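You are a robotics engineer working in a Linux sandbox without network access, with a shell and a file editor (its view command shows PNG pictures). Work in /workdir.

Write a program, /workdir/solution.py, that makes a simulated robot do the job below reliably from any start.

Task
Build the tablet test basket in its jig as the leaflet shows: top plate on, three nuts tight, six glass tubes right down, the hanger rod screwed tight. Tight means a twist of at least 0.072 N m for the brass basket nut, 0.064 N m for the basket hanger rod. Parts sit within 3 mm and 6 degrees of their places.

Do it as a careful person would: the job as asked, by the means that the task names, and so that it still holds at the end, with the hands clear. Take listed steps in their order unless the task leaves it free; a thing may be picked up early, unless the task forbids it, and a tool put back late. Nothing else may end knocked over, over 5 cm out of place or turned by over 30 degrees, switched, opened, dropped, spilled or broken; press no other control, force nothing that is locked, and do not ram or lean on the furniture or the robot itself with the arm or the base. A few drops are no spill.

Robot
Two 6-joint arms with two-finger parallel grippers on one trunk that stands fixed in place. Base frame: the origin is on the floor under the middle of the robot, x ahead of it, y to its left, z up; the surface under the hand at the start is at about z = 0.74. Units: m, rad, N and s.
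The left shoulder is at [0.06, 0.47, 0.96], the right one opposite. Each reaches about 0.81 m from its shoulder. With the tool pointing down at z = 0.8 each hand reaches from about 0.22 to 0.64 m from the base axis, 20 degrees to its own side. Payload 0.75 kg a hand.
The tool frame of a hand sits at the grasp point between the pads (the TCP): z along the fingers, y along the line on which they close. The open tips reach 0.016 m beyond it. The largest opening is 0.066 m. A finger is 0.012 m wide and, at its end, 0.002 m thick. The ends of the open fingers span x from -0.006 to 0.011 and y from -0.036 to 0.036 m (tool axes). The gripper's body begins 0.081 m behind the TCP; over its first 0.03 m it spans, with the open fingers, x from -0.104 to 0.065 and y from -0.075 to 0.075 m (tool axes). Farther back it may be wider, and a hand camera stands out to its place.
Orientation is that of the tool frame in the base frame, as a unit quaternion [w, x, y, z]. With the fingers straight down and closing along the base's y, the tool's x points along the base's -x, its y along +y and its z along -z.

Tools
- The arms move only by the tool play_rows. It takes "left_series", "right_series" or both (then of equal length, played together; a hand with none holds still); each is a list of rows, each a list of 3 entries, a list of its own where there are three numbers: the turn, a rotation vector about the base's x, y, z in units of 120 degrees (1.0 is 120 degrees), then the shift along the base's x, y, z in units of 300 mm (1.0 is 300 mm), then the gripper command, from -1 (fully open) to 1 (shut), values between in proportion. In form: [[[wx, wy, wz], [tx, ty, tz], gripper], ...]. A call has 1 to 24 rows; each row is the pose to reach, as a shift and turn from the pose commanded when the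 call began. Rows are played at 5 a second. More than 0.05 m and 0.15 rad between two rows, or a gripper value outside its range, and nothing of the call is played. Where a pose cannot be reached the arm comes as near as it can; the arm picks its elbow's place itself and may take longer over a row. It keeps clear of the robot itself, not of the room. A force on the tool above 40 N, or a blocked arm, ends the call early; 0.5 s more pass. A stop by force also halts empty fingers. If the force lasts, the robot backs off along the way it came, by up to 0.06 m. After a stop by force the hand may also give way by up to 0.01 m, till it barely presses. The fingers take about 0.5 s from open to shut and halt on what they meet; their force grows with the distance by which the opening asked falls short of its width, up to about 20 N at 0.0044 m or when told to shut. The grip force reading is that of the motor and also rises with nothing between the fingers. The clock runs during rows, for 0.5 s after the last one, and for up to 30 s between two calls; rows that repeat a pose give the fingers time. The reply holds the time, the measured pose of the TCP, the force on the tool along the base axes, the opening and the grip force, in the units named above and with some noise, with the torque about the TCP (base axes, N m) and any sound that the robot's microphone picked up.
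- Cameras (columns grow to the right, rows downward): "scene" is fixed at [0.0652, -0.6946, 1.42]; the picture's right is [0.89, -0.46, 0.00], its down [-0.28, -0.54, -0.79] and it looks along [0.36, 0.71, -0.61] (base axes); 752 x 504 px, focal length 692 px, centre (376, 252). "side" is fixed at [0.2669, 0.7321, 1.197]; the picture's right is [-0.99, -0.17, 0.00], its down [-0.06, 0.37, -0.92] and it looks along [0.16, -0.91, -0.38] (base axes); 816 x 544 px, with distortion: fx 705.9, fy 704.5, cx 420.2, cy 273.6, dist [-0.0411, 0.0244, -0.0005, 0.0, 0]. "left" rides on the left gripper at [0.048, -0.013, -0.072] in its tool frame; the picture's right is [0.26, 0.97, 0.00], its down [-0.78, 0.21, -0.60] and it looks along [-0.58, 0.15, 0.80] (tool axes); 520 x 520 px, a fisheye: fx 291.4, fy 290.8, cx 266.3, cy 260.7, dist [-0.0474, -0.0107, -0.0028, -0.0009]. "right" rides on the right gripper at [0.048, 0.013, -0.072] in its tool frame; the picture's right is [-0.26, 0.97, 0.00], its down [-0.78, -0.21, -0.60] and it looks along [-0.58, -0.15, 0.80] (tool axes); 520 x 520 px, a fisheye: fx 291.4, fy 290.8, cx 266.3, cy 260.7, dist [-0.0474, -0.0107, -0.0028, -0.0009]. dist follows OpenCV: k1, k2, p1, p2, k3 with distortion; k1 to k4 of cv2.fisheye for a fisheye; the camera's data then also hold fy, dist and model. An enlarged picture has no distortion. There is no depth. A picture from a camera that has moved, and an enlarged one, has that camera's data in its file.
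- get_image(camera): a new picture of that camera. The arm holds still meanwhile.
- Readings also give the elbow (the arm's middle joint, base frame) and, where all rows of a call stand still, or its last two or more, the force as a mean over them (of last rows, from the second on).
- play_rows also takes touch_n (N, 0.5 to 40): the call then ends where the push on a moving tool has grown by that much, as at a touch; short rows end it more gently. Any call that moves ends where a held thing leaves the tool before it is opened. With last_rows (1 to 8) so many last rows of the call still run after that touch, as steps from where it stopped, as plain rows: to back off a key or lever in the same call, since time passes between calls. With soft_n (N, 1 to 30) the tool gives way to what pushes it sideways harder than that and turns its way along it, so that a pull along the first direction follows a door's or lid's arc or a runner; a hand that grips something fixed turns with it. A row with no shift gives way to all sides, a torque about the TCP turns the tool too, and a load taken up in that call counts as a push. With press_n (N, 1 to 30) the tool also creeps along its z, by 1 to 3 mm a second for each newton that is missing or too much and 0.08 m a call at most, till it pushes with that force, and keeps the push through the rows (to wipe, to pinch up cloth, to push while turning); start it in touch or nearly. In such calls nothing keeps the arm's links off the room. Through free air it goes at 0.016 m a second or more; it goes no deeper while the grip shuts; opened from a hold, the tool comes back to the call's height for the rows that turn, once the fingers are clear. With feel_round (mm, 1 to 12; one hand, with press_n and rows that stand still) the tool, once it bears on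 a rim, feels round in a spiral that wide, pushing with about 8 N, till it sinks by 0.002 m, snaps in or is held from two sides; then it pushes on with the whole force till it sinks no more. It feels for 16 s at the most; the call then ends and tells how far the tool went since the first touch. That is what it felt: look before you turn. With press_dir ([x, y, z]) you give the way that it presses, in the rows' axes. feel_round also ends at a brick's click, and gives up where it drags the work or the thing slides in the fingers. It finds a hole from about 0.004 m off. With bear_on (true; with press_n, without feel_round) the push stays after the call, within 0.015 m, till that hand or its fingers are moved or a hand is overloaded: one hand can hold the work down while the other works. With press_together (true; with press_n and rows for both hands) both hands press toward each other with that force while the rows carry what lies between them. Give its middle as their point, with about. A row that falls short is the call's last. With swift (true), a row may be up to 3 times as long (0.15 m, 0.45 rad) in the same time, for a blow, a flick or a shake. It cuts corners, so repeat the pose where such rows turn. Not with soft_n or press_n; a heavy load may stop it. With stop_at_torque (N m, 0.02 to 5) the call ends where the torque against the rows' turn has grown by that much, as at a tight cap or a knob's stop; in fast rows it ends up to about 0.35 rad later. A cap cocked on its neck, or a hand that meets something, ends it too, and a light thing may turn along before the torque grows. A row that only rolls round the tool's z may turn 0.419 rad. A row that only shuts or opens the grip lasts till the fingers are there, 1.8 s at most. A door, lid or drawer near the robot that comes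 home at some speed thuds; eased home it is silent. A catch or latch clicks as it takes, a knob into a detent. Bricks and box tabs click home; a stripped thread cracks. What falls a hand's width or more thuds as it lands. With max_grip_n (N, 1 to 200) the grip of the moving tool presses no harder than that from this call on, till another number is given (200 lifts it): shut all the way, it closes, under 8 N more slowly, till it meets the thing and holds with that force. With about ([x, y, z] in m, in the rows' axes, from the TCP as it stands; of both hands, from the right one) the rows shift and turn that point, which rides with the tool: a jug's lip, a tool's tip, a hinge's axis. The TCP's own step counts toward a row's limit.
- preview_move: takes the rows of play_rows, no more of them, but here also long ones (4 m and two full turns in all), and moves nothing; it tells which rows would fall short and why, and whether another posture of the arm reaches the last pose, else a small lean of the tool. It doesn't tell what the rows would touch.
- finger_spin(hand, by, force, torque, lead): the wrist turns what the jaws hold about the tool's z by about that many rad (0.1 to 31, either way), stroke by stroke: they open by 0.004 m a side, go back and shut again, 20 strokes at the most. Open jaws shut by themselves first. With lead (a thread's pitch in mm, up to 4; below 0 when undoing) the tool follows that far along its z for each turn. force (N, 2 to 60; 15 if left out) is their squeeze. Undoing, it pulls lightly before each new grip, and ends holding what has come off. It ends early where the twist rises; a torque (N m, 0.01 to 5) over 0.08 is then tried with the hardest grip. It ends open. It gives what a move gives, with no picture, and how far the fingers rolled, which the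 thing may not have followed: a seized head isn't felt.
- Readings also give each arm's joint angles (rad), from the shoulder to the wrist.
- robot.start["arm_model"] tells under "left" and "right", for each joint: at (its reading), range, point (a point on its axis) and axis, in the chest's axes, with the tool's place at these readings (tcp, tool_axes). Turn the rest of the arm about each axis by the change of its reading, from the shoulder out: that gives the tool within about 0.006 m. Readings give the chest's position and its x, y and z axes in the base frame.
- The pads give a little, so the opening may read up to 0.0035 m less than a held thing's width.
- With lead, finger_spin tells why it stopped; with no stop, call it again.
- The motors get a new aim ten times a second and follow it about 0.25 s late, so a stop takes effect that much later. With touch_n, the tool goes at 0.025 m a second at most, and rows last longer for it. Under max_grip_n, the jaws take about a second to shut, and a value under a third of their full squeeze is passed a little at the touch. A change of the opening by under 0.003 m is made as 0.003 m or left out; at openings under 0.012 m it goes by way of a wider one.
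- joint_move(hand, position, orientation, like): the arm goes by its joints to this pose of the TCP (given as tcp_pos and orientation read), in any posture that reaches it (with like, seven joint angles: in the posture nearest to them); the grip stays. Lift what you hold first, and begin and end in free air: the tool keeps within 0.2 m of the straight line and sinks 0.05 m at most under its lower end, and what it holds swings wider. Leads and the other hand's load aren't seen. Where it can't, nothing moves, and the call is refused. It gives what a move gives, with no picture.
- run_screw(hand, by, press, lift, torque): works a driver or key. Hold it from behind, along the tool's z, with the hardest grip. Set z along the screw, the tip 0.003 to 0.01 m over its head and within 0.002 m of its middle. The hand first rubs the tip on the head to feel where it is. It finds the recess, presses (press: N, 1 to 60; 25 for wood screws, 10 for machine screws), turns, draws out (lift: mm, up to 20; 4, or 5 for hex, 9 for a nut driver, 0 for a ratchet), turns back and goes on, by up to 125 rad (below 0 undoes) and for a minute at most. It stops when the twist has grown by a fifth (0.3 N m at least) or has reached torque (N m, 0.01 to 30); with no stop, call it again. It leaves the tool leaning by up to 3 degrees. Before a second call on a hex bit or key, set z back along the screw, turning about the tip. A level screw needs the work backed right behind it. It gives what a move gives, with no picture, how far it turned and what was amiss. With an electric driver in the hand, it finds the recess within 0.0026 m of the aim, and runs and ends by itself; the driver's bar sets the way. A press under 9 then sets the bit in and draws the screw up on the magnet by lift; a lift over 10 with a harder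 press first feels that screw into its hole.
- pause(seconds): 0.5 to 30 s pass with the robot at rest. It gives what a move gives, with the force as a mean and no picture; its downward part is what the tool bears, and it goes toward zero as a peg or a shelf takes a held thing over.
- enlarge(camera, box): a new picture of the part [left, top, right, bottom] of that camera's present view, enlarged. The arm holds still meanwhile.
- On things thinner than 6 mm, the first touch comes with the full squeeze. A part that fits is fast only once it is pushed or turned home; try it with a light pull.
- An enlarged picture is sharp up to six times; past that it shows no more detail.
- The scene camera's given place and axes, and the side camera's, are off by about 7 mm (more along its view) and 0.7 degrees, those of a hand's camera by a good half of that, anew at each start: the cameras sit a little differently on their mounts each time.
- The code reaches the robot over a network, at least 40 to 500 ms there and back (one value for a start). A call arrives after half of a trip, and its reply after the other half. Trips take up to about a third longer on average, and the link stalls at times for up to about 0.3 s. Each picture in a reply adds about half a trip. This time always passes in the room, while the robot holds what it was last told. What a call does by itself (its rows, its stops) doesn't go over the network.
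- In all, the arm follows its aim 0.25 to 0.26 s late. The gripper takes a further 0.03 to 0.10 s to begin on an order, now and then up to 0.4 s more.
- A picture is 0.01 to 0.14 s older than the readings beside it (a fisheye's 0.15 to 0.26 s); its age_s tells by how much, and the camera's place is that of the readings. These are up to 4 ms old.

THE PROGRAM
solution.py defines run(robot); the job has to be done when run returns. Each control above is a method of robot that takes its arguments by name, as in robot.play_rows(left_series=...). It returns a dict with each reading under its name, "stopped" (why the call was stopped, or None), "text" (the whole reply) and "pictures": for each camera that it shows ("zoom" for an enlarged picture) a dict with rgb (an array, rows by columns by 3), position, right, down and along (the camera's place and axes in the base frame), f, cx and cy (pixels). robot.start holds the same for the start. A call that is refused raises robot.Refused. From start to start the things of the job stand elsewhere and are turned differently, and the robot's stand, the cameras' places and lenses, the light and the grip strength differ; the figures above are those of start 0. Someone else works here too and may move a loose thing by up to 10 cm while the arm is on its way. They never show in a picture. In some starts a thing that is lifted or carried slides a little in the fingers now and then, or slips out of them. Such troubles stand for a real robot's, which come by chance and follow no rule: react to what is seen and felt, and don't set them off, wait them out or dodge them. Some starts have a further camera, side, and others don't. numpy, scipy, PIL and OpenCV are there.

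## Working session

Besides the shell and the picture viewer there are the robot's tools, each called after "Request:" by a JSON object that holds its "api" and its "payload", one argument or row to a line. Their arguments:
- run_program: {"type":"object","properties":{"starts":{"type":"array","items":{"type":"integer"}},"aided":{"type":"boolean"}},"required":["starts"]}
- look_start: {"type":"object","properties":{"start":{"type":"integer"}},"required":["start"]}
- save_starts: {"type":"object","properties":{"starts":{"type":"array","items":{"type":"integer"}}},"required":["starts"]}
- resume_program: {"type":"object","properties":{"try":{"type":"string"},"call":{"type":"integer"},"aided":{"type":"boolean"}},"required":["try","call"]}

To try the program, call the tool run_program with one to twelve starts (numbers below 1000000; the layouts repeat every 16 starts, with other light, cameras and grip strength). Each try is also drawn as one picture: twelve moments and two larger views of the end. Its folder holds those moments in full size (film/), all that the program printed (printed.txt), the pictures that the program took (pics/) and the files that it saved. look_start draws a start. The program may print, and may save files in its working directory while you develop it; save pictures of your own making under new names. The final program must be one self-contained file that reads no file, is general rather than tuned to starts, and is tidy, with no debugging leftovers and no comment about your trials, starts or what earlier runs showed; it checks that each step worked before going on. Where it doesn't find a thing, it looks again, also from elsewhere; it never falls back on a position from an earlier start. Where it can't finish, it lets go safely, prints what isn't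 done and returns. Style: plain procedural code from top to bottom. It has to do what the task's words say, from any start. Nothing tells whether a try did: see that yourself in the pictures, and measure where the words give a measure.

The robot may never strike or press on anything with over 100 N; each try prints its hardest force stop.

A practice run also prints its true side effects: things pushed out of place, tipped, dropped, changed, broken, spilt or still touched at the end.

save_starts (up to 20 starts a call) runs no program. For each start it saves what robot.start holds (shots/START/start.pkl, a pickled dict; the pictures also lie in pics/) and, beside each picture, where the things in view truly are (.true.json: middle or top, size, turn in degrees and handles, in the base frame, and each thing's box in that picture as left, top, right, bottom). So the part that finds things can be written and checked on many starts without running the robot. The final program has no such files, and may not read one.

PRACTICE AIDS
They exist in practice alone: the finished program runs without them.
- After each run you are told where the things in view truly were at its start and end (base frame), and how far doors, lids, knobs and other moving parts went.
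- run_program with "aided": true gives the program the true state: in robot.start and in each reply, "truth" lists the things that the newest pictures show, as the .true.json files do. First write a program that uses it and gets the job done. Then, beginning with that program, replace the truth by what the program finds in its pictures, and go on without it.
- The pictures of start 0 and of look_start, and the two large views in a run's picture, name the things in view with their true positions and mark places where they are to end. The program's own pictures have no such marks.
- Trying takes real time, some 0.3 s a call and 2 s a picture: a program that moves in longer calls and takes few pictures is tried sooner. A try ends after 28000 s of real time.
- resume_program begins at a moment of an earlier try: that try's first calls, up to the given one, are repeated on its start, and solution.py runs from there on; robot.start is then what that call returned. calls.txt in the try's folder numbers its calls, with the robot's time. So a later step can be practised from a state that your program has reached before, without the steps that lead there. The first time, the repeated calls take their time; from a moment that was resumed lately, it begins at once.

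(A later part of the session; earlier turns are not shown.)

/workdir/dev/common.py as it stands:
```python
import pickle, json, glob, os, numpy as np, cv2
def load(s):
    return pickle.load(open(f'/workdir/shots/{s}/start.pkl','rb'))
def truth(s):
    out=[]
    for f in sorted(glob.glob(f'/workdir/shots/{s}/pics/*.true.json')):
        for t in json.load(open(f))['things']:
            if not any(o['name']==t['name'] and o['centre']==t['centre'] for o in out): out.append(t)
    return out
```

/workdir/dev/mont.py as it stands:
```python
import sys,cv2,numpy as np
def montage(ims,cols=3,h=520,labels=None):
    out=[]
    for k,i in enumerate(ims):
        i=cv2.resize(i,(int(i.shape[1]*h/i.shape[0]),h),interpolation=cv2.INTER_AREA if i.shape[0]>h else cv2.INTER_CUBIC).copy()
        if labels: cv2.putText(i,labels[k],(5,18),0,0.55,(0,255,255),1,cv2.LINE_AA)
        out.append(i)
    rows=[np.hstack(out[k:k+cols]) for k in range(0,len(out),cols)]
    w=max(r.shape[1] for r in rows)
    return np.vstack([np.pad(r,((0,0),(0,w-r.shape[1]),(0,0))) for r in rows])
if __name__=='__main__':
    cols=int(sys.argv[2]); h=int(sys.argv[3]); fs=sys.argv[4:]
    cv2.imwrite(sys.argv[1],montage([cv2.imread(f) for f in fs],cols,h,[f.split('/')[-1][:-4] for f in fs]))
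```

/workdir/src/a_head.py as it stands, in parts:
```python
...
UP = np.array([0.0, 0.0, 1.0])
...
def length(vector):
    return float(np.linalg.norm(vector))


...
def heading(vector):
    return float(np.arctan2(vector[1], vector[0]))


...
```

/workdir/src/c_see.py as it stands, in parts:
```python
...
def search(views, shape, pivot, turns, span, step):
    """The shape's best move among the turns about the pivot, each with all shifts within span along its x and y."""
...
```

```bash
cd /workdir/runs; cat > /tmp/tw.py <<'EOF'
import re,glob,sys
def yaw(l):
    m=re.findall(r'\(\[[\d., -]+\], (-?[\d.]+), \d+\)\]',l); return float(m[-1]) if m else None
for d in sorted(glob.glob(sys.argv[1])):
    L=open(d+'/dev.txt').read().split('\n'); y0=None; kind=None; st=[]
    for l in L:
        if 'PLAN' in l and 'final' in l: kind=l.split('PLAN')[1].split()[0]
        if 'fetch held' in l: g=float(l.split(' g ')[1].split()[0])
        if '  enter' in l: ye=yaw(l)
        if 'inspect' in l and not st: y0=yaw(l)
        if 'STROKES' in l: tilt=re.search(r'array\(\[ *(-?[\d.]+)',l).group(1); st=[]
        m=re.search(r'turn \((?:np.float64\()?([\d.-]+)\)?, (\w+)',l)
        if m: st.append((float(m.group(1)),m.group(2),yaw(l)))
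        if 'screw_down' in l and st and y0 is not None and yaw(l) is not None:
            y1=yaw(l); w=lambda a:(a+180)%360-180
            if all(s[2] is not None for s in st[-3:]) and len(st)>2:
                print(d,kind,'g%.0f t%s'%(g,tilt),'total %.0f'%w(y0-y1),'(enter %s)'%(None if ye is None else round(w(ye-y1))),'| 1st %.0f/%.0f'%(st[-2][0]*57.3,(st[-3][2]-st[-2][2]+30)%360-30),'2nd %.0f/%.0f'%(st[-1][0]*57.3,w(st[-2][2]-st[-1][2])),'after %.0f'%w(st[-1][2]-y1), 'sum %.0f'%(sum(s[0] for s in st)*57.3))
            st=[]
EOF
python3 /tmp/tw.py '029_*'; python3 /tmp/tw.py '026_*'
```

```text
029_start38 nut g24 t0. total 16 (enter 16) | 1st 28/29 2nd 4/-5 after 0 sum 2191
029_start38 nut g24 t0. total 18 (enter 18) | 1st 26/26 2nd 30/6 after 0 sum 2215
029_start38 rod g24 t0. total -7 (enter -7) | 1st 5/-1 2nd 7/-1 after 0 sum 2171
029_start44 nut g26 t28. total 26 (enter 26) | 1st 136/131 2nd 30/9 after 0 sum 2263
029_start44 nut g27 t10. total 58 (enter 58) | 1st 16/11 2nd 5/-3 after 0 sum 2258
029_start44 rod g26 t36. total 0 (enter 0) | 1st 93/87 2nd 6/-1 after 0 sum 2177
029_start73 nut g33 t36. total 40 (enter 40) | 1st 100/101 2nd 3/3 after 0 sum 2193
029_start73 nut g33 t36. total 35 (enter 35) | 1st 56/59 2nd 4/9 after 0 sum 2133
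029_start73 rod g33 t36. total 14 (enter 14) | 1st 22/22 2nd 2/-4 after 1 sum 2177
026_start32 nut g33 t36. total 18 (enter 18) | 1st 19/11 2nd 17/1 after 0 sum 2438
026_start32 nut g33 t28. total 28 (enter 28) | 1st 34/27 2nd 7/2 after 0 sum 2278
026_start32 nut g33 t10. total 19 (enter 19) | 1st 111/118 2nd 21/-1 after 0 sum 2171
026_start32 rod g33 t36. total 15 (enter 15) | 1st 23/-1 2nd 2/-1 after 0 sum 2224
026_start33 nut g33 t0. total 17 (enter 17) | 1st 9/10 2nd 12/3 after 0 sum 2180
026_start33 nut g33 t0. total 39 (enter 39) | 1st 56/53 2nd 14/4 after 0 sum 2230
026_start33 nut g34 t0. total 15 (enter 15) | 1st 6/7 2nd 12/6 after 0 sum 2177
026_start33 rod g33 t0. total 9 (enter 9) | 1st 21/15 2nd 6/-6 after 0 sum 2185
026_start35 nut g29 t0. total 32 (enter 32) | 1st 21/22 2nd 23/2 after 0 sum 2203
026_start35 nut g29 t0. total 24 (enter 24) | 1st 19/21 2nd 21/1 after 0 sum 2200
026_start35 nut g29 t0. total 16 (enter 16) | 1st 16/17 2nd 21/5 after 0 sum 2196
026_start35 rod g29 t0. total 13 (enter 13) | 1st 23/18 2nd 6/-5 after 0 sum 2188
026_start36 nut g33 t0. total 37 (enter 37) | 1st 19/19 2nd 30/11 after 0 sum 2208
026_start36 nut g33 t0. total 36 (enter 36) | 1st 23/26 2nd 17/3 after 0 sum 2199
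026_start36 nut g32 t0. total 26 (enter 26) | 1st 32/31 2nd 6/16 after 0 sum 2197
026_start36 rod g33 t0. total 9 (enter 9) | 1st 20/18 2nd 5/-2 after 0 sum 2184
026_start37 nut g34 t0. total 5 (enter 5) | 1st 23/24 2nd 3/-11 after 1 sum 2186
026_start37 nut g34 t0. total 24 (enter 24) | 1st 31/31 2nd 3/2 after 0 sum 2193
026_start37 nut g33 t0. total 51 (enter 51) | 1st 56/56 2nd 15/4 after 0 sum 2231
026_start37 rod g33 t0. total -7 (enter -7) | 1st 269/270 2nd 3/-8 after 0 sum 2161
026_start38 nut g24 t0. total 34 (enter 34) | 1st 30/30 2nd 6/8 after 0 sum 2196
026_start38 nut g24 t0. total 22 (enter 22) | 1st 38/37 2nd 3/2 after 0 sum 2200
026_start38 nut g24 t0. total 77 (enter 77) | 1st 60/66 2nd 12/8 after 0 sum 2231
026_start38 rod g25 t0. total 8 (enter 8) | 1st 23/20 2nd 3/-6 after 0 sum 2185
026_start39 nut g33 t0. total 9 (enter 9) | 1st 26/26 2nd 6/-5 after 0 sum 2191
026_start39 nut g33 t10. total 34 (enter 34) | 1st 160/164 2nd 18/0 after 0 sum 2214
026_start39 nut g33 t0. total 36 (enter 37) | 1st 52/49 2nd 11/5 after 0 sum 2222
026_start39 rod g33 t0. total 8 (enter 8) | 1st 24/19 2nd 6/-5 after 0 sum 2190
026_start41 nut g31 t36. total 23 (enter 23) | 1st 83/85 2nd 19/1 after 0 sum 2187
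026_start41 nut g31 t36. total 19 (enter 20) | 1st 37/42 2nd 23/6 after 0 sum 2136
026_start41 nut g31 t0. total 16 (enter 16) | 1st 5/6 2nd 9/4 after 0 sum 2173
026_start41 rod g31 t36. total 12 (enter 12) | 1st 21/20 2nd 2/-4 after 0 sum 2179
026_start42 nut g28 t0. total 27 (enter 27) | 1st 41/20 2nd 5/10 after 0 sum 2205
026_start42 nut g28 t0. total 14 (enter 14) | 1st 7/8 2nd 15/9 after 0 sum 2181
026_start42 nut g28 t0. total 39 (enter 39) | 1st 33/34 2nd 10/8 after 0 sum 2203
026_start42 rod g28 t0. total -8 (enter -8) | 1st 4/-5 2nd 10/-1 after 0 sum 2172
026_start43 nut g33 t0. total 51 (enter 51) | 1st 41/41 2nd 6/12 after 1 sum 2207
026_start43 nut g33 t0. total 23 (enter 23) | 1st 10/11 2nd 14/4 after 0 sum 2183
026_start43 nut g33 t0. total 23 (enter 23) | 1st 24/24 2nd 31/8 after 0 sum 2213
026_start43 rod g33 t0. total 12 (enter 12) | 1st 22/17 2nd 5/-5 after 0 sum 2186
026_start44 nut g26 t28. total 38 (enter 38) | 1st 50/42 2nd 27/5 after 0 sum 2315
026_start44 nut g26 t10. total 19 (enter 19) | 1st 154/129 2nd 6/0 after 0 sum 2239
026_start44 nut g26 t0. total 30 (enter 30) | 1st 14/16 2nd 32/13 after 0 sum 2204
026_start44 rod g26 t36. total 0 (enter 0) | 1st 98/83 2nd 16/2 after 0 sum 2191
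026_start48 nut g29 t36. total 25 (enter 25) | 1st 92/92 2nd 34/7 after 0 sum 2322
026_start48 nut g28 t28. total 34 (enter 34) | 1st 34/28 2nd 12/5 after 0 sum 2283
026_start48 nut g28 t10. total 20 (enter 20) | 1st 139/138 2nd 11/3 after 0 sum 2188
026_start48 rod g28 t36. total 11 (enter 11) | 1st 97/94 2nd 1/-4 after 0 sum 2187
```

```bash
cd /workdir/dev; cat > m3.py <<'EOF'
exec(open('lib.py').read())
# yaw of the screwed part and of the fingers call by call round the torque stops
for run in sys.argv[1:]:
    log,views=pickle.load(open(f'/workdir/runs/{run}/log.pkl','rb'))
    calls=[l for l in log if l[1] in('play_rows','joint_move','pause')]
    idx=[i for i,l in enumerate(calls) if l[3].get('stopped') and 'torque' in l[3]['stopped']]
    for i in idx[::2]:
        h='left' if 'left hand' in calls[i][3]['stopped'] else 'right'; print(run,h)
        for l in calls[i-2:i+7]:
            r=l[3]; R=Rotation.from_quat(np.roll(r[h+'_orientation'],-1)).as_matrix(); p=np.array(r[h+'_tcp_pos'])
            T=sorted([t for t in r.get('truth',[]) if 'nut' in t['name'] or 'hanger rod' in t['name']],key=lambda t:length(np.array(t['centre'])+(0.035*UP if 'rod' in t['name'] else 0)-p-0.016*R[:,2]))[:1]
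            print('  ',l[0],l[1][:5],'%.1f'%r['time'],'fing %.1f'%np.degrees(heading(R[:,1])),[(t['name'][-3:],t['yaw']) for t in T],'w %.1f'%(r[h+'_width']*1e3),'Mz',r[h+'_torque'][2],(r.get('stopped') or '')[:17])
EOF
python3 m3.py 029_start38 026_start37 | head -80
```

```text
029_start38 left
   202 play_ 309.1 fing -71.7 [('nut', 155.0)] w 14.1 Mz 0.0 
   203 play_ 313.5 fing -161.6 [('nut', 155.0)] w 14.1 Mz 0.01 
   204 play_ 315.0 fing 170.1 [('nut', 126.0)] w 14.1 Mz -0.12 stopped in row 4 
   205 joint 315.9 fing 170.2 [('nut', 126.0)] w 14.1 Mz 0.01 
   206 play_ 318.7 fing 63.3 [('nut', 126.0)] w 15.0 Mz -0.01 
   207 play_ 319.7 fing 59.0 [('nut', 131.0)] w 15.0 Mz -0.1 stopped in row 3 
   208 joint 320.6 fing 59.3 [('nut', 131.0)] w 15.0 Mz 0.03 
   209 play_ 321.8 fing 59.2 [('nut', 131.0)] w 23.0 Mz -0.02 
   210 play_ 323.8 fing 59.3 [('nut', 131.0)] w 23.0 Mz -0.01 
029_start38 left
   294 play_ 478.0 fing -81.3 [('nut', 100.0)] w 14.1 Mz 0.02 
   295 play_ 483.3 fing -171.5 [('nut', 100.0)] w 14.1 Mz -0.02 
   296 play_ 484.8 fing 162.8 [('nut', 74.0)] w 14.1 Mz -0.11 stopped in row 3 
   297 joint 485.6 fing 163.0 [('nut', 74.0)] w 14.1 Mz 0.05 
   298 play_ 488.7 fing 53.5 [('nut', 74.0)] w 15.0 Mz 0.0 
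   299 play_ 490.5 fing 23.0 [('nut', 68.0)] w 14.1 Mz -0.09 stopped in row 4 
   300 joint 491.4 fing 23.3 [('nut', 68.0)] w 14.1 Mz 0.06 
   301 play_ 492.6 fing 23.0 [('nut', 68.0)] w 23.0 Mz 0.0 
   302 play_ 494.4 fing 22.8 [('nut', 68.0)] w 23.0 Mz 0.0 
029_start38 left
   387 play_ 650.5 fing -81.1 [('rod', 76.0)] w 20.5 Mz 0.14 
   388 play_ 654.7 fing -171.6 [('rod', 76.0)] w 20.5 Mz 0.02 
   389 play_ 655.8 fing -176.6 [('rod', 77.0)] w 20.2 Mz -0.15 stopped in row 3 
   390 joint 656.6 fing -176.4 [('rod', 77.0)] w 20.2 Mz -0.03 
   391 play_ 659.8 fing 53.3 [('rod', 76.0)] w 20.5 Mz 0.02 
   392 play_ 660.9 fing 46.0 [('rod', 78.0)] w 20.8 Mz -0.13 stopped in row 3 
   393 joint 661.8 fing 46.1 [('rod', 78.0)] w 20.8 Mz 0.03 
   394 play_ 662.8 fing 46.1 [('rod', 78.0)] w 29.8 Mz -0.02 
   395 play_ 664.6 fing 46.0 [('rod', 78.0)] w 29.8 Mz 0.02 
026_start37 left
   294 play_ 468.6 fing -90.2 [('nut', 1.0)] w 13.8 Mz 0.04 
   295 play_ 473.7 fing 179.7 [('nut', 1.0)] w 13.8 Mz 0.02 
   296 play_ 475.3 fing 155.8 [('nut', -24.0)] w 13.8 Mz -0.15 stopped in row 3 
   297 joint 476.3 fing 156.0 [('nut', -23.0)] w 13.8 Mz 0.02 
   298 play_ 479.3 fing 44.5 [('nut', -23.0)] w 14.9 Mz 0.02 
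   299 play_ 480.4 fing 40.6 [('nut', -13.0)] w 14.3 Mz -0.08 stopped in row 2 
   300 joint 481.4 fing 41.0 [('nut', -12.0)] w 14.3 Mz 0.02 
   301 play_ 482.8 fing 40.7 [('nut', -13.0)] w 23.5 Mz 0.06 
   302 play_ 484.9 fing 40.7 [('nut', -13.0)] w 23.5 Mz 0.02 
026_start37 left
   355 play_ 613.1 fing -90.6 [('nut', -179.0)] w 13.8 Mz 0.06 
   356 play_ 617.6 fing 179.3 [('nut', -179.0)] w 13.8 Mz 0.03 
   357 play_ 619.6 fing 148.7 [('nut', 149.0)] w 13.8 Mz -0.15 stopped in row 4 
   358 joint 620.7 fing 148.8 [('nut', 150.0)] w 13.8 Mz -0.02 
   359 play_ 623.9 fing 44.4 [('nut', 150.0)] w 14.6 Mz 0.02 
   360 play_ 625.1 fing 41.0 [('nut', 148.0)] w 14.9 Mz -0.07 stopped in row 2 
   361 joint 626.1 fing 41.5 [('nut', 148.0)] w 14.6 Mz 0.09 
   362 play_ 627.5 fing 41.3 [('nut', 148.0)] w 23.8 Mz 0.01 
   363 play_ 629.8 fing 41.2 [('nut', 148.0)] w 23.8 Mz 0.05 
026_start37 left
   493 play_ 858.4 fing -100.6 [('nut', 80.0)] w 13.8 Mz 0.02 
   494 play_ 863.2 fing 169.6 [('nut', 80.0)] w 13.8 Mz 0.0 
   495 play_ 866.1 fing 113.3 [('nut', 24.0)] w 13.8 Mz -0.1 stopped in row 6 
   496 joint 867.1 fing 113.4 [('nut', 24.0)] w 13.8 Mz 0.01 
   497 play_ 870.2 fing 34.5 [('nut', 24.0)] w 14.6 Mz -0.01 
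   498 play_ 871.6 fing 19.7 [('nut', 20.0)] w 13.8 Mz -0.16 stopped in row 4 
   499 joint 872.6 fing 19.9 [('nut', 20.0)] w 13.8 Mz -0.04 
   500 play_ 874.0 fing 19.7 [('nut', 20.0)] w 24.0 Mz 0.03 
   501 play_ 876.0 fing 19.7 [('nut', 20.0)] w 24.0 Mz 0.02 
026_start37 left
   831 play_ 1464.1 fing -90.4 [('rod', -12.0)] w 20.3 Mz 0.02 
   832 play_ 1469.5 fing 179.9 [('rod', -12.0)] w 20.3 Mz -0.01 
   833 play_ 1475.6 fing -89.7 [('rod', 78.0)] w 20.3 Mz 0.06 stopped in row 24
   834 joint 1476.6 fing -89.7 [('rod', 78.0)] w 20.3 Mz -0.05 
   835 play_ 1480.0 fing 44.5 [('rod', 78.0)] w 20.5 Mz 0.01 
   836 play_ 1481.3 fing 41.5 [('rod', 86.0)] w 20.0 Mz -0.09 stopped in row 2 
   837 joint 1482.3 fing 41.7 [('rod', 86.0)] w 20.0 Mz -0.01 
   838 play_ 1483.5 fing 41.7 [('rod', 86.0)] w 30.0 Mz 0.05 
   839 play_ 1485.5 fing 41.6 [('rod', 86.0)] w 30.0 Mz -0.02 
```

```bash
cd /workdir; cat src/h_screw.py; cat dev/m2.py; cat /tmp/tw.py; cat dev/tr.py
```

```text
# ---------------------------------------------------------------- screwing

PITCH = 0.0007
TWIST = 0.1
STROKE_SPARE = 0.008
BEAR_DOWN = 0.0015


def plan_strokes(job, thing):
    """The arm, tilt and range of spins with which the thing is best screwed down, or None."""
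    costs = grasp_costs(job, thing, 0.015, STROKE_SPARE)
    step, best = SPINS[1], (np.inf, None)
    for arm, tilt in np.ndindex(costs.shape[:2]):
        joints = np.array([joints_for(job["arms"][arm], hold_on(thing, spin, TILTS[tilt])) for spin in SPINS])
        flips = np.abs(joints - np.roll(joints, 1, 0)).max(1) > 0.45
        for first in range(len(SPINS)):
            for count in range(3, 28):
                span = np.arange(first, first + count + 1) % len(SPINS)
                if costs[arm, tilt, span].max() == np.inf or flips[span[1:]].any():
                    break
                cost = 14 / (count * step) + 0.4 * costs[arm, tilt, span].max()
                if cost < best[0]:
                    best = (cost, (job["arms"][arm], TILTS[tilt], (first + count) * step, first * step))
    return best[1]


def sweep(arm, thing, tilt, start, end, step):
    """The commands that carry the fingers round the thing from one (spin, height) to another."""
    count = int(abs(end[0] - start[0]) / step) + 1
    tools = [hold_on(moved([thing], shift(z=z))[0], spin, tilt) for spin, z in np.linspace(start, end, count + 1)[1:]]
    return commands_for(arm, [joints_for(arm, tool) for tool in tools])


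def regrip(arm, thing, tilt, start, end):
    """Open, swing to the other spin and shut. True if the fingers are then on the thing."""
    wide = grip_for(GRIP_WIDTH[thing["kind"]] + STROKE_SPARE)
    *swinging, resting = sweep(arm, thing, tilt, start, end, 0.41 / (1 + 1.5 * abs(np.sin(tilt))))
    steps = [(command, wide) for command in [arm["command"], *swinging, swinging[-1], resting]] + [(resting, 1)]
    return play(arm, steps, swift=True) and abs(arm["width"] - GRIP_WIDTH[thing["kind"]]) < 0.004


def stroke(arm, thing, tilt, start, end, step):
    """Turn the gripped thing. Returns the spin that the fingers got to, and whether the twist stopped them."""
    steps = [(command, 1) for command in sweep(arm, thing, tilt, start, end, step)[:-1]]
    free = play(arm, steps, swift=step > 0.12, stop_at_torque=TWIST)
    now = heading((inverse(thing["pose"]) @ located(arm))[:3, 1]) - np.pi / 2
    between_ends = (start[0] + end[0]) / 2
    return between_ends + wrap(now - between_ends), not free and "torque" in arm["stopped"]


def run_down(arm, thing, tilt, first, last, height):
    """Turn in strokes from first to last spin. Returns the height at which the twist stopped two strokes, or None."""
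    spin, stops = (first + last) / 2, 0
    for _ in range(int(60 / (first - last)) + 6):
        start = (first + last) / 2 if stops else first
        if not regrip(arm, thing, tilt, (spin, height), (start, height)):
            return None
        step = (0.3 if height > 0.0012 and not stops else 0.2) / (1 + 1.5 * abs(np.sin(tilt)))
        sunk = max(height - PITCH * (start - last) / (2 * np.pi), 0)
        spin, stopped = stroke(arm, thing, tilt, (start, height - BEAR_DOWN), (last, sunk - BEAR_DOWN), step)
        height = max(height - PITCH * (start - spin) / (2 * np.pi), 0)
        stops += stopped
        if stops == 2:
            return height
    return None


def screw_down(job, thing):
    """Screw a part that sits on its thread down till it is tight. One that is gone is struck from the basket."""
    kind = thing["kind"]
    job["basket"] = without(job["basket"], thing)
    seat = min(open_seats(job, kind), key=lambda seat: length(seat[:3, 3] - thing["pose"][:3, 3]))
    seated = {"kind": kind, "pose": pose(None, seat[:3, 3])}
    height, strokes, stopped_at = thing["pose"][2, 3] - seat[2, 3], plan_strokes(job, seated), None
    if strokes is None:
        job["basket"].append(thing)
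        return False
    arm, tilt, first, last = strokes
    grip = shift(z=height) @ hold_on(seated, (first + last) / 2, tilt)
    with_it = {**job, "basket": job["basket"] + [thing]}
    make_way(with_it, arm)
    travel(with_it, arm, shift(z=0.02) @ grip, GRIP_WIDTH[kind] + STROKE_SPARE)
    move = basket_move(job, basket_views(job, arm, thing), seat, [thing])
    if move is not None:
        off = shift(*(apply(move, seat[:3, 3]) - seat[:3, 3]))
        if glide(arm, off @ grip):
            stopped_at = run_down(arm, moved([seated], off)[0], tilt, first, last, height)
    let_go(arm, GRIP_WIDTH[kind] + STROKE_SPARE)
    sits = inspect(job, arm, seated)
    if sits is None:
        job["unsure"].append({"kind": kind, "pose": thing["pose"]})
        return False
    height = np.clip(sits[2, 3] - seat[2, 3], 0, THREAD[kind])
    tight = stopped_at is not None and min(height, (height + stopped_at) / 2) < 0.0015
    job["basket"].append({**moved([seated], shift(z=0 if tight else height))[0], "tight": tight})
    return tight
# practice only: undo a tightened part in small steps and log the twist it takes
def measure_twist(job, thing):
    kind = thing["kind"]
    strokes = plan_strokes({**job, "basket": without(job["basket"], thing)}, thing)
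    arm, tilt, first, last = strokes
    spin0 = max((first + last) / 2 - 0.4, last)
    grip = hold_on(thing, spin0, tilt)
    travel(job, arm, shift(z=0.02) @ grip, GRIP_WIDTH[kind] + STROKE_SPARE)
    move = basket_move(job, basket_views(job, arm, thing), thing["pose"], [thing])
    off = shift(*(apply(move, thing["pose"][:3, 3]) - thing["pose"][:3, 3]))
    glide(arm, off @ grip); th = moved([thing], off)[0]
    set_fingers(arm, 0)
    say("MEASURE", kind, "tilt %.0f" % np.degrees(tilt), "g", DEV["last"][arm["hand"] + "_grasp_force"])
    q0 = joints_for(arm, hold_on(th, spin0, tilt))
    for d in np.r_[np.arange(0.008, 0.1, 0.012), np.arange(0.11, 0.32, 0.03), np.arange(0.4, 0.85, 0.1)]:
        q = joints_for(arm, hold_on(th, spin0 + d, tilt))
        q1 = joints_for(arm, hold_on(th, spin0 + d + 0.01, tilt))
        play(arm, [(q - lag(q, np.where(abs(q1 - q) > 2e-4, np.sign(q1 - q), 0)), 1)] * 3)
        now = wrap(heading((inverse(th["pose"]) @ located(arm))[:3, 1]) - np.pi / 2 - spin0)
        r = located(arm)[:3, 3] - th["pose"][:3, 3]
        say("   UNDO %.3f got %.3f  M %.3f Mz %.2f" % (d, now, (arm["torque"] + np.cross(r, arm["force"]))[2], arm["torque"][2]), arm["force"], near_truth(kind, middle(thing)))
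    let_go(arm, GRIP_WIDTH[kind] + STROKE_SPARE)
_screw_down = screw_down
def screw_down(job, thing):
    ok = _screw_down(job, thing)
    if ok: measure_twist(job, job["basket"][-1])
    return ok
_finished = finished
def finished(job, kind):
    return NEEDED[kind] if kind == "tube" or kind == "nut" and _finished(job, kind) >= 2 else _finished(job, kind)
def main(robot):
    real_run(robot)
import re,glob,sys
def yaw(l):
    m=re.findall(r'\(\[[\d., -]+\], (-?[\d.]+), \d+\)\]',l); return float(m[-1]) if m else None
for d in sorted(glob.glob(sys.argv[1])):
    L=open(d+'/dev.txt').read().split('\n'); y0=None; kind=None; st=[]
    for l in L:
        if 'PLAN' in l and 'final' in l: kind=l.split('PLAN')[1].split()[0]
        if 'fetch held' in l: g=float(l.split(' g ')[1].split()[0])
        if '  enter' in l: ye=yaw(l)
        if 'inspect' in l and not st: y0=yaw(l)
        if 'STROKES' in l: tilt=re.search(r'array\(\[ *(-?[\d.]+)',l).group(1); st=[]
        m=re.search(r'turn \((?:np.float64\()?([\d.-]+)\)?, (\w+)',l)
        if m: st.append((float(m.group(1)),m.group(2),yaw(l)))
        if 'screw_down' in l and st and y0 is not None and yaw(l) is not None:
            y1=yaw(l); w=lambda a:(a+180)%360-180
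            if all(s[2] is not None for s in st[-3:]) and len(st)>2:
                print(d,kind,'g%.0f t%s'%(g,tilt),'total %.0f'%w(y0-y1),'(enter %s)'%(None if ye is None else round(w(ye-y1))),'| 1st %.0f/%.0f'%(st[-2][0]*57.3,(st[-3][2]-st[-2][2]+30)%360-30),'2nd %.0f/%.0f'%(st[-1][0]*57.3,w(st[-2][2]-st[-1][2])),'after %.0f'%w(st[-1][2]-y1), 'sum %.0f'%(sum(s[0] for s in st)*57.3))
            st=[]
# tracing of the main functions
def _trace(name, after=None, before=None):
    f = globals()[name]
    def g(*a, **k):
        if before: before(*a, **k)
        r = f(*a, **k)
        if after: after(r, *a, **k)
        return r
    globals()[name] = g
def tell_plan(p, job, kind, things=True):
    if not things: return
    if p is None: say("PLAN", kind, "NONE"); return
    say("PLAN", kind, p["arm"]["hand"], "slide" if p.get("slide") else "final" if p["final"] else "relay" if p["goal"][2, 2] > 0.9 else "lay", "tilt %.0f cost %.1f" % (np.degrees(p["tilt"]), p["cost"]), "from", np.round(middle(p["thing"]) * 1e3), "to", np.round(p["goal"][:3, 3] * 1e3), "grip %.0f" % (grip_height(p["version"]) * 1e3))
def near_truth(kind, at=None):
    name = {"nut": "nut", "rod": "hanger rod", "tube": "glass", "plate": "top plate"}[kind]
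    T = [t for t in DEV["last"].get("truth", DEV.get("truth", [])) if name in t["name"]]
    if at is not None: T = sorted(T, key=lambda t: length(np.array(t["centre"]) - at))[:1]
    return [(t["centre"], t["yaw"], t["tilt"]) for t in T]
def shares(k):
    return ["%.2f" % l[3][2] for l in DEV["log"][-8:] if l[1] == "match"][-k:]
def checkpoint(job, *a):
    DEV["job"] = job
    if DEV["log"] and [l for l in DEV["log"] if l[1] in ("play_rows", "enlarge", "joint_move")]: save(job)
_trace("plan_move", tell_plan); _trace("plan_clearing", tell_plan)
_trace("prepare", before=lambda job: DEV.update(job=job))
_trace("carry_out", lambda r, job, plan: say("move_one", r), checkpoint)
_trace("screw_down", lambda r, job, thing: say("screw_down", r, near_truth(thing["kind"], middle(thing))), checkpoint)
_trace("find_again", lambda r, job, arm, thing: say("  find_again", None if r is None else six(r @ inverse(thing["pose"]), middle(thing)), shares(1)))
_trace("take_hold", lambda r, job, plan: say("  fetch", r, "w %.1f" % (plan["arm"]["width"] * 1e3), "g", DEV["last"][plan["arm"]["hand"] + "_grasp_force"], "F", plan["arm"]["force"]))
_trace("measure_held", lambda r, job, arm, view: say("    held", r, six(inverse(DEV["old"]) @ arm["held"]["pose"]), shares(2)), lambda job, arm, view: DEV.update(old=arm["held"]["pose"]))
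_trace("sight_seat", lambda r, job, arm, seat: say("    seat", None if r is None else (six(inverse(seat) @ r), "part", six(inverse(r) @ in_hand(arm)["pose"])), shares(1)))
_trace("lower", lambda r, arm, seat, height, *a: status(arm, "    lower %.1f" % (height * 1e3), seat))
_trace("settle", lambda r, arm, tool, point, *a: say("    settle", r, (apply(located(arm), point) - apply(tool, point)) * 1e3))
_trace("pass_snag", lambda r, arm, seat, height: say("    snag %.0f" % (height * 1e3), r))
_trace("enter", lambda r, job, arm, *a: say("  enter", r, near_truth(arm["held"]["kind"], middle(in_hand(arm)))))
_trace("leave_on_table", lambda r, job, arm, place: say("  left", middle(job["loose"][-1]) * 1e3, near_truth(job["loose"][-1]["kind"], middle(job["loose"][-1]))))
_trace("inspect", lambda r, job, arm, thing: say("  inspect", None if r is None else six(inverse(thing["pose"]) @ r), shares(3), near_truth(thing["kind"], middle(thing))))
_trace("plan_strokes", lambda r, *a: say("STROKES", r and (r[0]["hand"], np.degrees(r[1:]))))
_trace("free_hand", before=lambda job, arm: say("  free_hand", arm["held"] and arm["held"]["kind"], "w %.1f" % (arm["width"] * 1e3)))
def _tell_stroke(r, arm, thing, tilt, start, end, *a):
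    off = (apply(located(arm), PAD) - apply(hold_on(moved([thing], shift(z=end[1]))[0], r[0] if a else end[0], tilt), PAD)) * 1e3
    say("    turn" if a else "    regrip", (round(start[0] - r[0], 2), r[1]) if a else r, "h %.1f" % (end[1] * 1e3), off, "w %.1f" % (arm["width"] * 1e3), "F", arm["force"], "Mz %.2f roll %.2f" % (arm["torque"][2], arm["torque"] @ located(arm)[:3, 2]), near_truth(thing["kind"], middle(thing)) if a else "")
_trace("regrip", _tell_stroke); _trace("stroke", _tell_stroke)
_trace("calibrate_arm", lambda r, job, arm: say("calibrated", arm["hand"], r, len(arm["fixes"])))
```

```bash
cd /workdir; cat src/a_head.py src/b_arm.py
```

```text
"""Build the tablet test basket in its jig: top plate, three nuts, six tubes, hanger rod.

Poses are 4 x 4 matrices in metres. The "room" frame is level, with the table at TABLE.
Both arms are calibrated against the jig with their own cameras, and every part is found
again right before it is taken and measured in the fingers before it is set down.
"""
import cv2
import numpy as np
from scipy.optimize import least_squares
from scipy.spatial.transform import Rotation

cv2.setNumThreads(1)

# ---------------------------------------------------------------- the robot

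HANDS = ("left", "right")
SIDE = {"left": 1.0, "right": -1.0}
UPPER_ARM = np.array([0.05955, 0.0, 0.3])
FOREARM = 0.3
HAND_LENGTH = 0.19974
JOINT_LOW = np.array([-3.0, -1.75, 0.5, -2.9, 0.25, -2.95])
JOINT_HIGH = np.array([3.0, 1.17, 3.0, 2.9, 2.15, 2.95])
TIP = 0.016
FULL_OPENING = 0.066
UP = np.array([0.0, 0.0, 1.0])

# ---------------------------------------------------------------- the parts
# Each part has its origin in the middle of its foot and z along its axis; the jig's origin is in its top face.

TABLE = 0.74
JIG_HALF, JIG_TOP = 0.062, 0.016
FLOOR, SHOULDER, STUD_TOP = 0.0032, 0.062, 0.0745
POSTS = [0.041 * np.array([np.cos(a), np.sin(a)]) for a in np.radians([0, 120, 240])]
SOCKETS = [0.0285 * np.array([np.cos(a), np.sin(a)]) for a in np.radians([30, 90, 150, 210, 270, 330])]
PLATE_TOP, BOSS_TOP, BOSS_STUD_TOP = 0.0065, 0.0183, 0.024
NUT_TOP = 0.013
TUBE_RADIUS, TUBE_TOP = 0.0124, 0.0775
SLEEVE_TOP, KNOB_FOOT, ROD_TOP = 0.010, 0.074, 0.090
STAND_RADIUS = 0.026


# ---------------------------------------------------------------- geometry

def rot(vector):
    return cv2.Rodrigues(np.asarray(vector, float))[0]


def rot_y(angle):
    c, s = np.cos(angle), np.sin(angle)
    return np.array([[c, 0, s], [0, 1, 0], [-s, 0, c]])


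def rot_z(angle):
    c, s = np.cos(angle), np.sin(angle)
    return np.array([[c, -s, 0], [s, c, 0], [0, 0, 1]])


def rotvec(matrix):
    return Rotation.from_matrix(matrix[:3, :3]).as_rotvec()


def pose(turn=None, place=(0, 0, 0)):
    result = np.eye(4)
    result[:3, 3] = place
    if turn is not None:
        result[:3, :3] = turn
    return result


def shift(x=0.0, y=0.0, z=0.0):
    return pose(None, (x, y, z))


def nudge(six):
    return pose(rot(six[:3]), six[3:6])


def inverse(frame):
    return pose(frame[:3, :3].T, -frame[:3, :3].T @ frame[:3, 3])


def apply(frame, points):
    return np.asarray(points) @ frame[:3, :3].T + frame[:3, 3]


def length(vector):
    return float(np.linalg.norm(vector))


def lattice(xs, ys, zs):
    return np.stack(np.meshgrid(xs, ys, zs), -1).reshape(-1, 3)


def unit(vector):
    return vector / (np.linalg.norm(vector, axis=-1, keepdims=True) + 1e-12)


def heading(vector):
    return float(np.arctan2(vector[1], vector[0]))


def levelled(frame, z):
    return pose(rot_z(heading(frame[:, 0])), [*frame[:2, 3], z])


def wrap(angle, period=2 * np.pi):
    return (angle + period / 2) % period - period / 2


def swing(a, b):
    """The smallest rotation that takes direction a to direction b."""
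    axis = np.cross(unit(a), unit(b))
    return rot(unit(axis) * np.arctan2(length(axis), unit(a) @ unit(b)))


def aim(yaw, tilt=0.0):
    """Fingers down, then leaning by tilt so that they point toward yaw, away from the camera."""
    return rot_z(yaw) @ rot_y(-tilt) @ np.diag([-1.0, 1.0, -1.0])


def between(a, b, share):
    turn = rot(rotvec(b[:3, :3] @ a[:3, :3].T) * share)
    return pose(turn @ a[:3, :3], a[:3, 3] + (b[:3, 3] - a[:3, 3]) * share)


# ---------------------------------------------------------------- kinematics

def shoulder(hand):
    return np.array([0.06, 0.47 * SIDE[hand], 0.96])


def forward(hand, q):
    turn = rot_z(q[0]) @ rot_y(q[1])
    elbow = shoulder(hand) + turn @ UPPER_ARM
    turn = turn @ rot_y(q[2])
    wrist = elbow + FOREARM * turn[:, 2]
    turn = turn @ rot_z(q[3]) @ rot_y(q[4]) @ rot_z(q[5])
    return pose(turn, wrist + HAND_LENGTH * turn[:, 2])


def backward(hand, tool):
    """Joint angles with the elbow up; a pose beyond reach gives the straight arm."""
    wrist = tool[:3, 3] - HAND_LENGTH * tool[:3, 2] - shoulder(hand)
    upper, crook = length(UPPER_ARM), np.arctan2(UPPER_ARM[0], UPPER_ARM[2])
    bend = np.arccos(np.clip((wrist @ wrist - upper ** 2 - FOREARM ** 2) / (2 * upper * FOREARM), -1, 1))
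    lean = np.arctan2(length(wrist[:2]), wrist[2]) - np.arctan2(FOREARM * np.sin(bend), upper + FOREARM * np.cos(bend))
    rest = (rot_z(heading(wrist)) @ rot_y(lean + bend)).T @ tool[:3, :3]
    return np.array([heading(wrist), lean - crook, bend + crook, np.arctan2(rest[1, 2], rest[0, 2]),
                     np.arccos(np.clip(rest[2, 2], -1, 1)), np.arctan2(rest[2, 1], -rest[2, 0])])


# An arm's "error" holds six joint offsets, the shift of its base, and the turn and shift of its tool.

def located(arm, q=None):
    """Where the tool truly is in the room when the joints read q."""
    q = arm["q"] if q is None else q
    return shift(*arm["error"][6:9]) @ forward(arm["hand"], q + arm["error"][:6]) @ nudge(arm["error"][9:])


def joints_for(arm, tool):
    as_read = shift(*-arm["error"][6:9]) @ tool @ inverse(nudge(arm["error"][9:]))
    return backward(arm["hand"], as_read) - arm["error"][:6]


def within_reach(q):
    return bool((q > JOINT_LOW).all() and (q < JOINT_HIGH).all())


def lag(q, way):
    """How far the soft joints trail their command, from weight and from friction against their way."""
    forearm = rot_y(q[1] + q[2])
    tool = forearm @ rot_z(q[3]) @ rot_y(q[4])
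    out = FOREARM * forearm[0, 2] + 0.07 * tool[0, 2]
    load = 1.6 * (rot_y(q[1]) @ UPPER_ARM)[0] + out
    pull = np.array([-tool[1, 2], tool[0, 2], 0.0])
    sag = np.array([0, 7.5 + 27 * load, 26 * out, 12 * pull @ forearm[:, 2], 16 * pull @ tool[:, 1], 0])
    drag = np.array([2.7, 3.5 + 27 * load, 9, 2.3, 2.5, 3.2])
    return (sag - way * drag) / 1000


# ---------------------------------------------------------------- moving

def new_arm(robot, hand):
    picture = robot.start["pictures"][hand]
    arm = {"robot": robot, "hand": hand, "error": np.zeros(15), "grip": -1.0, "fixes": [], "held": None,
           "lens": (picture["f"], np.array([picture["cx"], picture["cy"]]), np.array(picture["rgb"].shape[1::-1]))}
    take_reading(arm, robot.start)
    arm["mount"] = inverse(located(arm)) @ camera_pose(picture)
    return arm


def take_reading(arm, reply):
    hand = arm["hand"]
    turn = Rotation.from_quat(np.roll(reply[hand + "_orientation"], -1)).as_matrix()
    arm["q"] = backward(hand, pose(turn, reply[hand + "_tcp_pos"]))
    arm["width"] = reply[hand + "_width"]
    arm["force"] = np.array(reply[hand + "_wrist_force"])
    arm["torque"] = np.array(reply[hand + "_torque"])
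    arm["rested"] = False


def come_to_rest(arm):
    """Pictures are older than the readings, so the arm has to stand still a little before one is taken."""
    if not arm["rested"]:
        take_reading(arm, arm["robot"].pause(seconds=0.5))
        arm["rested"] = True


def jump(arm, q):
    """Go by the joints to q. Afterwards the commanded pose is known again."""
    arm["command"] = q - lag(q, 0)
    tool = forward(arm["hand"], arm["command"])
    turn = np.roll(Rotation.from_matrix(tool[:3, :3]).as_quat(), 1).tolist()
    try:
        take_reading(arm, arm["robot"].joint_move(hand=arm["hand"], position=tool[:3, 3].tolist(), orientation=turn))
    except arm["robot"].Refused:
        arm["command"] = arm["q"]


def play(arm, steps, **options):
    """Play (joint command, grip) steps as rows. False if the robot stopped early."""
    hand, rows, last, pace = arm["hand"], [], arm["command"], 3.3 if options.get("swift") else 1
    for command, grip in steps:
        a, b = forward(hand, last), forward(hand, command)
        count = int(max(length(b[:3, 3] - a[:3, 3]) / 0.04, length(rotvec(b @ inverse(a))) / 0.13) / pace) + 1
        rows += [(last + (command - last) * (i + 1) / count, grip) for i in range(count)]
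        last = command
    for first in range(0, len(rows), 24):
        origin, series = forward(hand, arm["command"]), []
        for command, grip in rows[first:first + 24]:
            tool = forward(hand, command)
            series.append([(rotvec(tool @ inverse(origin)) / np.radians(120)).tolist(),
                           ((tool[:3, 3] - origin[:3, 3]) / 0.3).tolist(), float(grip)])
        try:
            reply = arm["robot"].play_rows(**{hand + "_series": series}, **options)
        except arm["robot"].Refused:
            arm["stopped"] = "refused"
            return False
        take_reading(arm, reply)
        arm["command"], arm["grip"] = command, grip
        if reply["stopped"] or "out of reach" in reply["text"]:
            arm["stopped"] = reply["stopped"] or "out of reach"
            jump(arm, arm["q"])
            return False
    return True


def commands_for(arm, path):
    """Joint commands that pull the soft joints along the path, wait for them, and then just bear their weight."""
    commands, way, last = [], np.zeros(6), arm["q"]
    for q in path + path[-1:]:
        moving = np.abs(q - last) > 0.001
        way, last = np.where(moving, np.sign(q - last), way), np.where(moving, q, last)
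        commands.append(q - lag(q, way))
    return commands + [path[-1] - lag(path[-1], 0)]


def follow(arm, path, grip=None):
    """Go along a path of joint angles. What a free arm misses its end by is made up for in the next moves."""
    if not play(arm, [(command, arm["grip"] if grip is None else grip) for command in commands_for(arm, path)]):
        return False
    if abs(arm["force"][2]) < 3 and length((located(arm) - located(arm, path[-1]))[:3, 3]) < 0.006:
        arm["command"] = arm["command"] + 0.2 * (arm["q"] - path[-1])
    return True


def straight(arm, start, goal, step):
    count = int(max(length(goal[:3, 3] - start[:3, 3]) / step, length(rotvec(goal @ inverse(start))) / 0.1)) + 1
    return [joints_for(arm, between(start, goal, (i + 1) / count)) for i in range(count)]


def by_joints(start, goal):
    count = int(np.abs((goal - start) * [1.6, 1.6, 1.2, 1, 1, 1]).max() / 0.11) + 1
    return [start + (goal - start) * (i + 1) / count for i in range(count)]


def glide(arm, goal, step=0.006):
    return follow(arm, straight(arm, located(arm), goal, step))


def grip_for(opening):
    return float(np.clip(1 - 2 * opening / FULL_OPENING, -1, 1))


def set_fingers(arm, opening):
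    return play(arm, [(arm["command"], grip_for(opening))] * 2)
```

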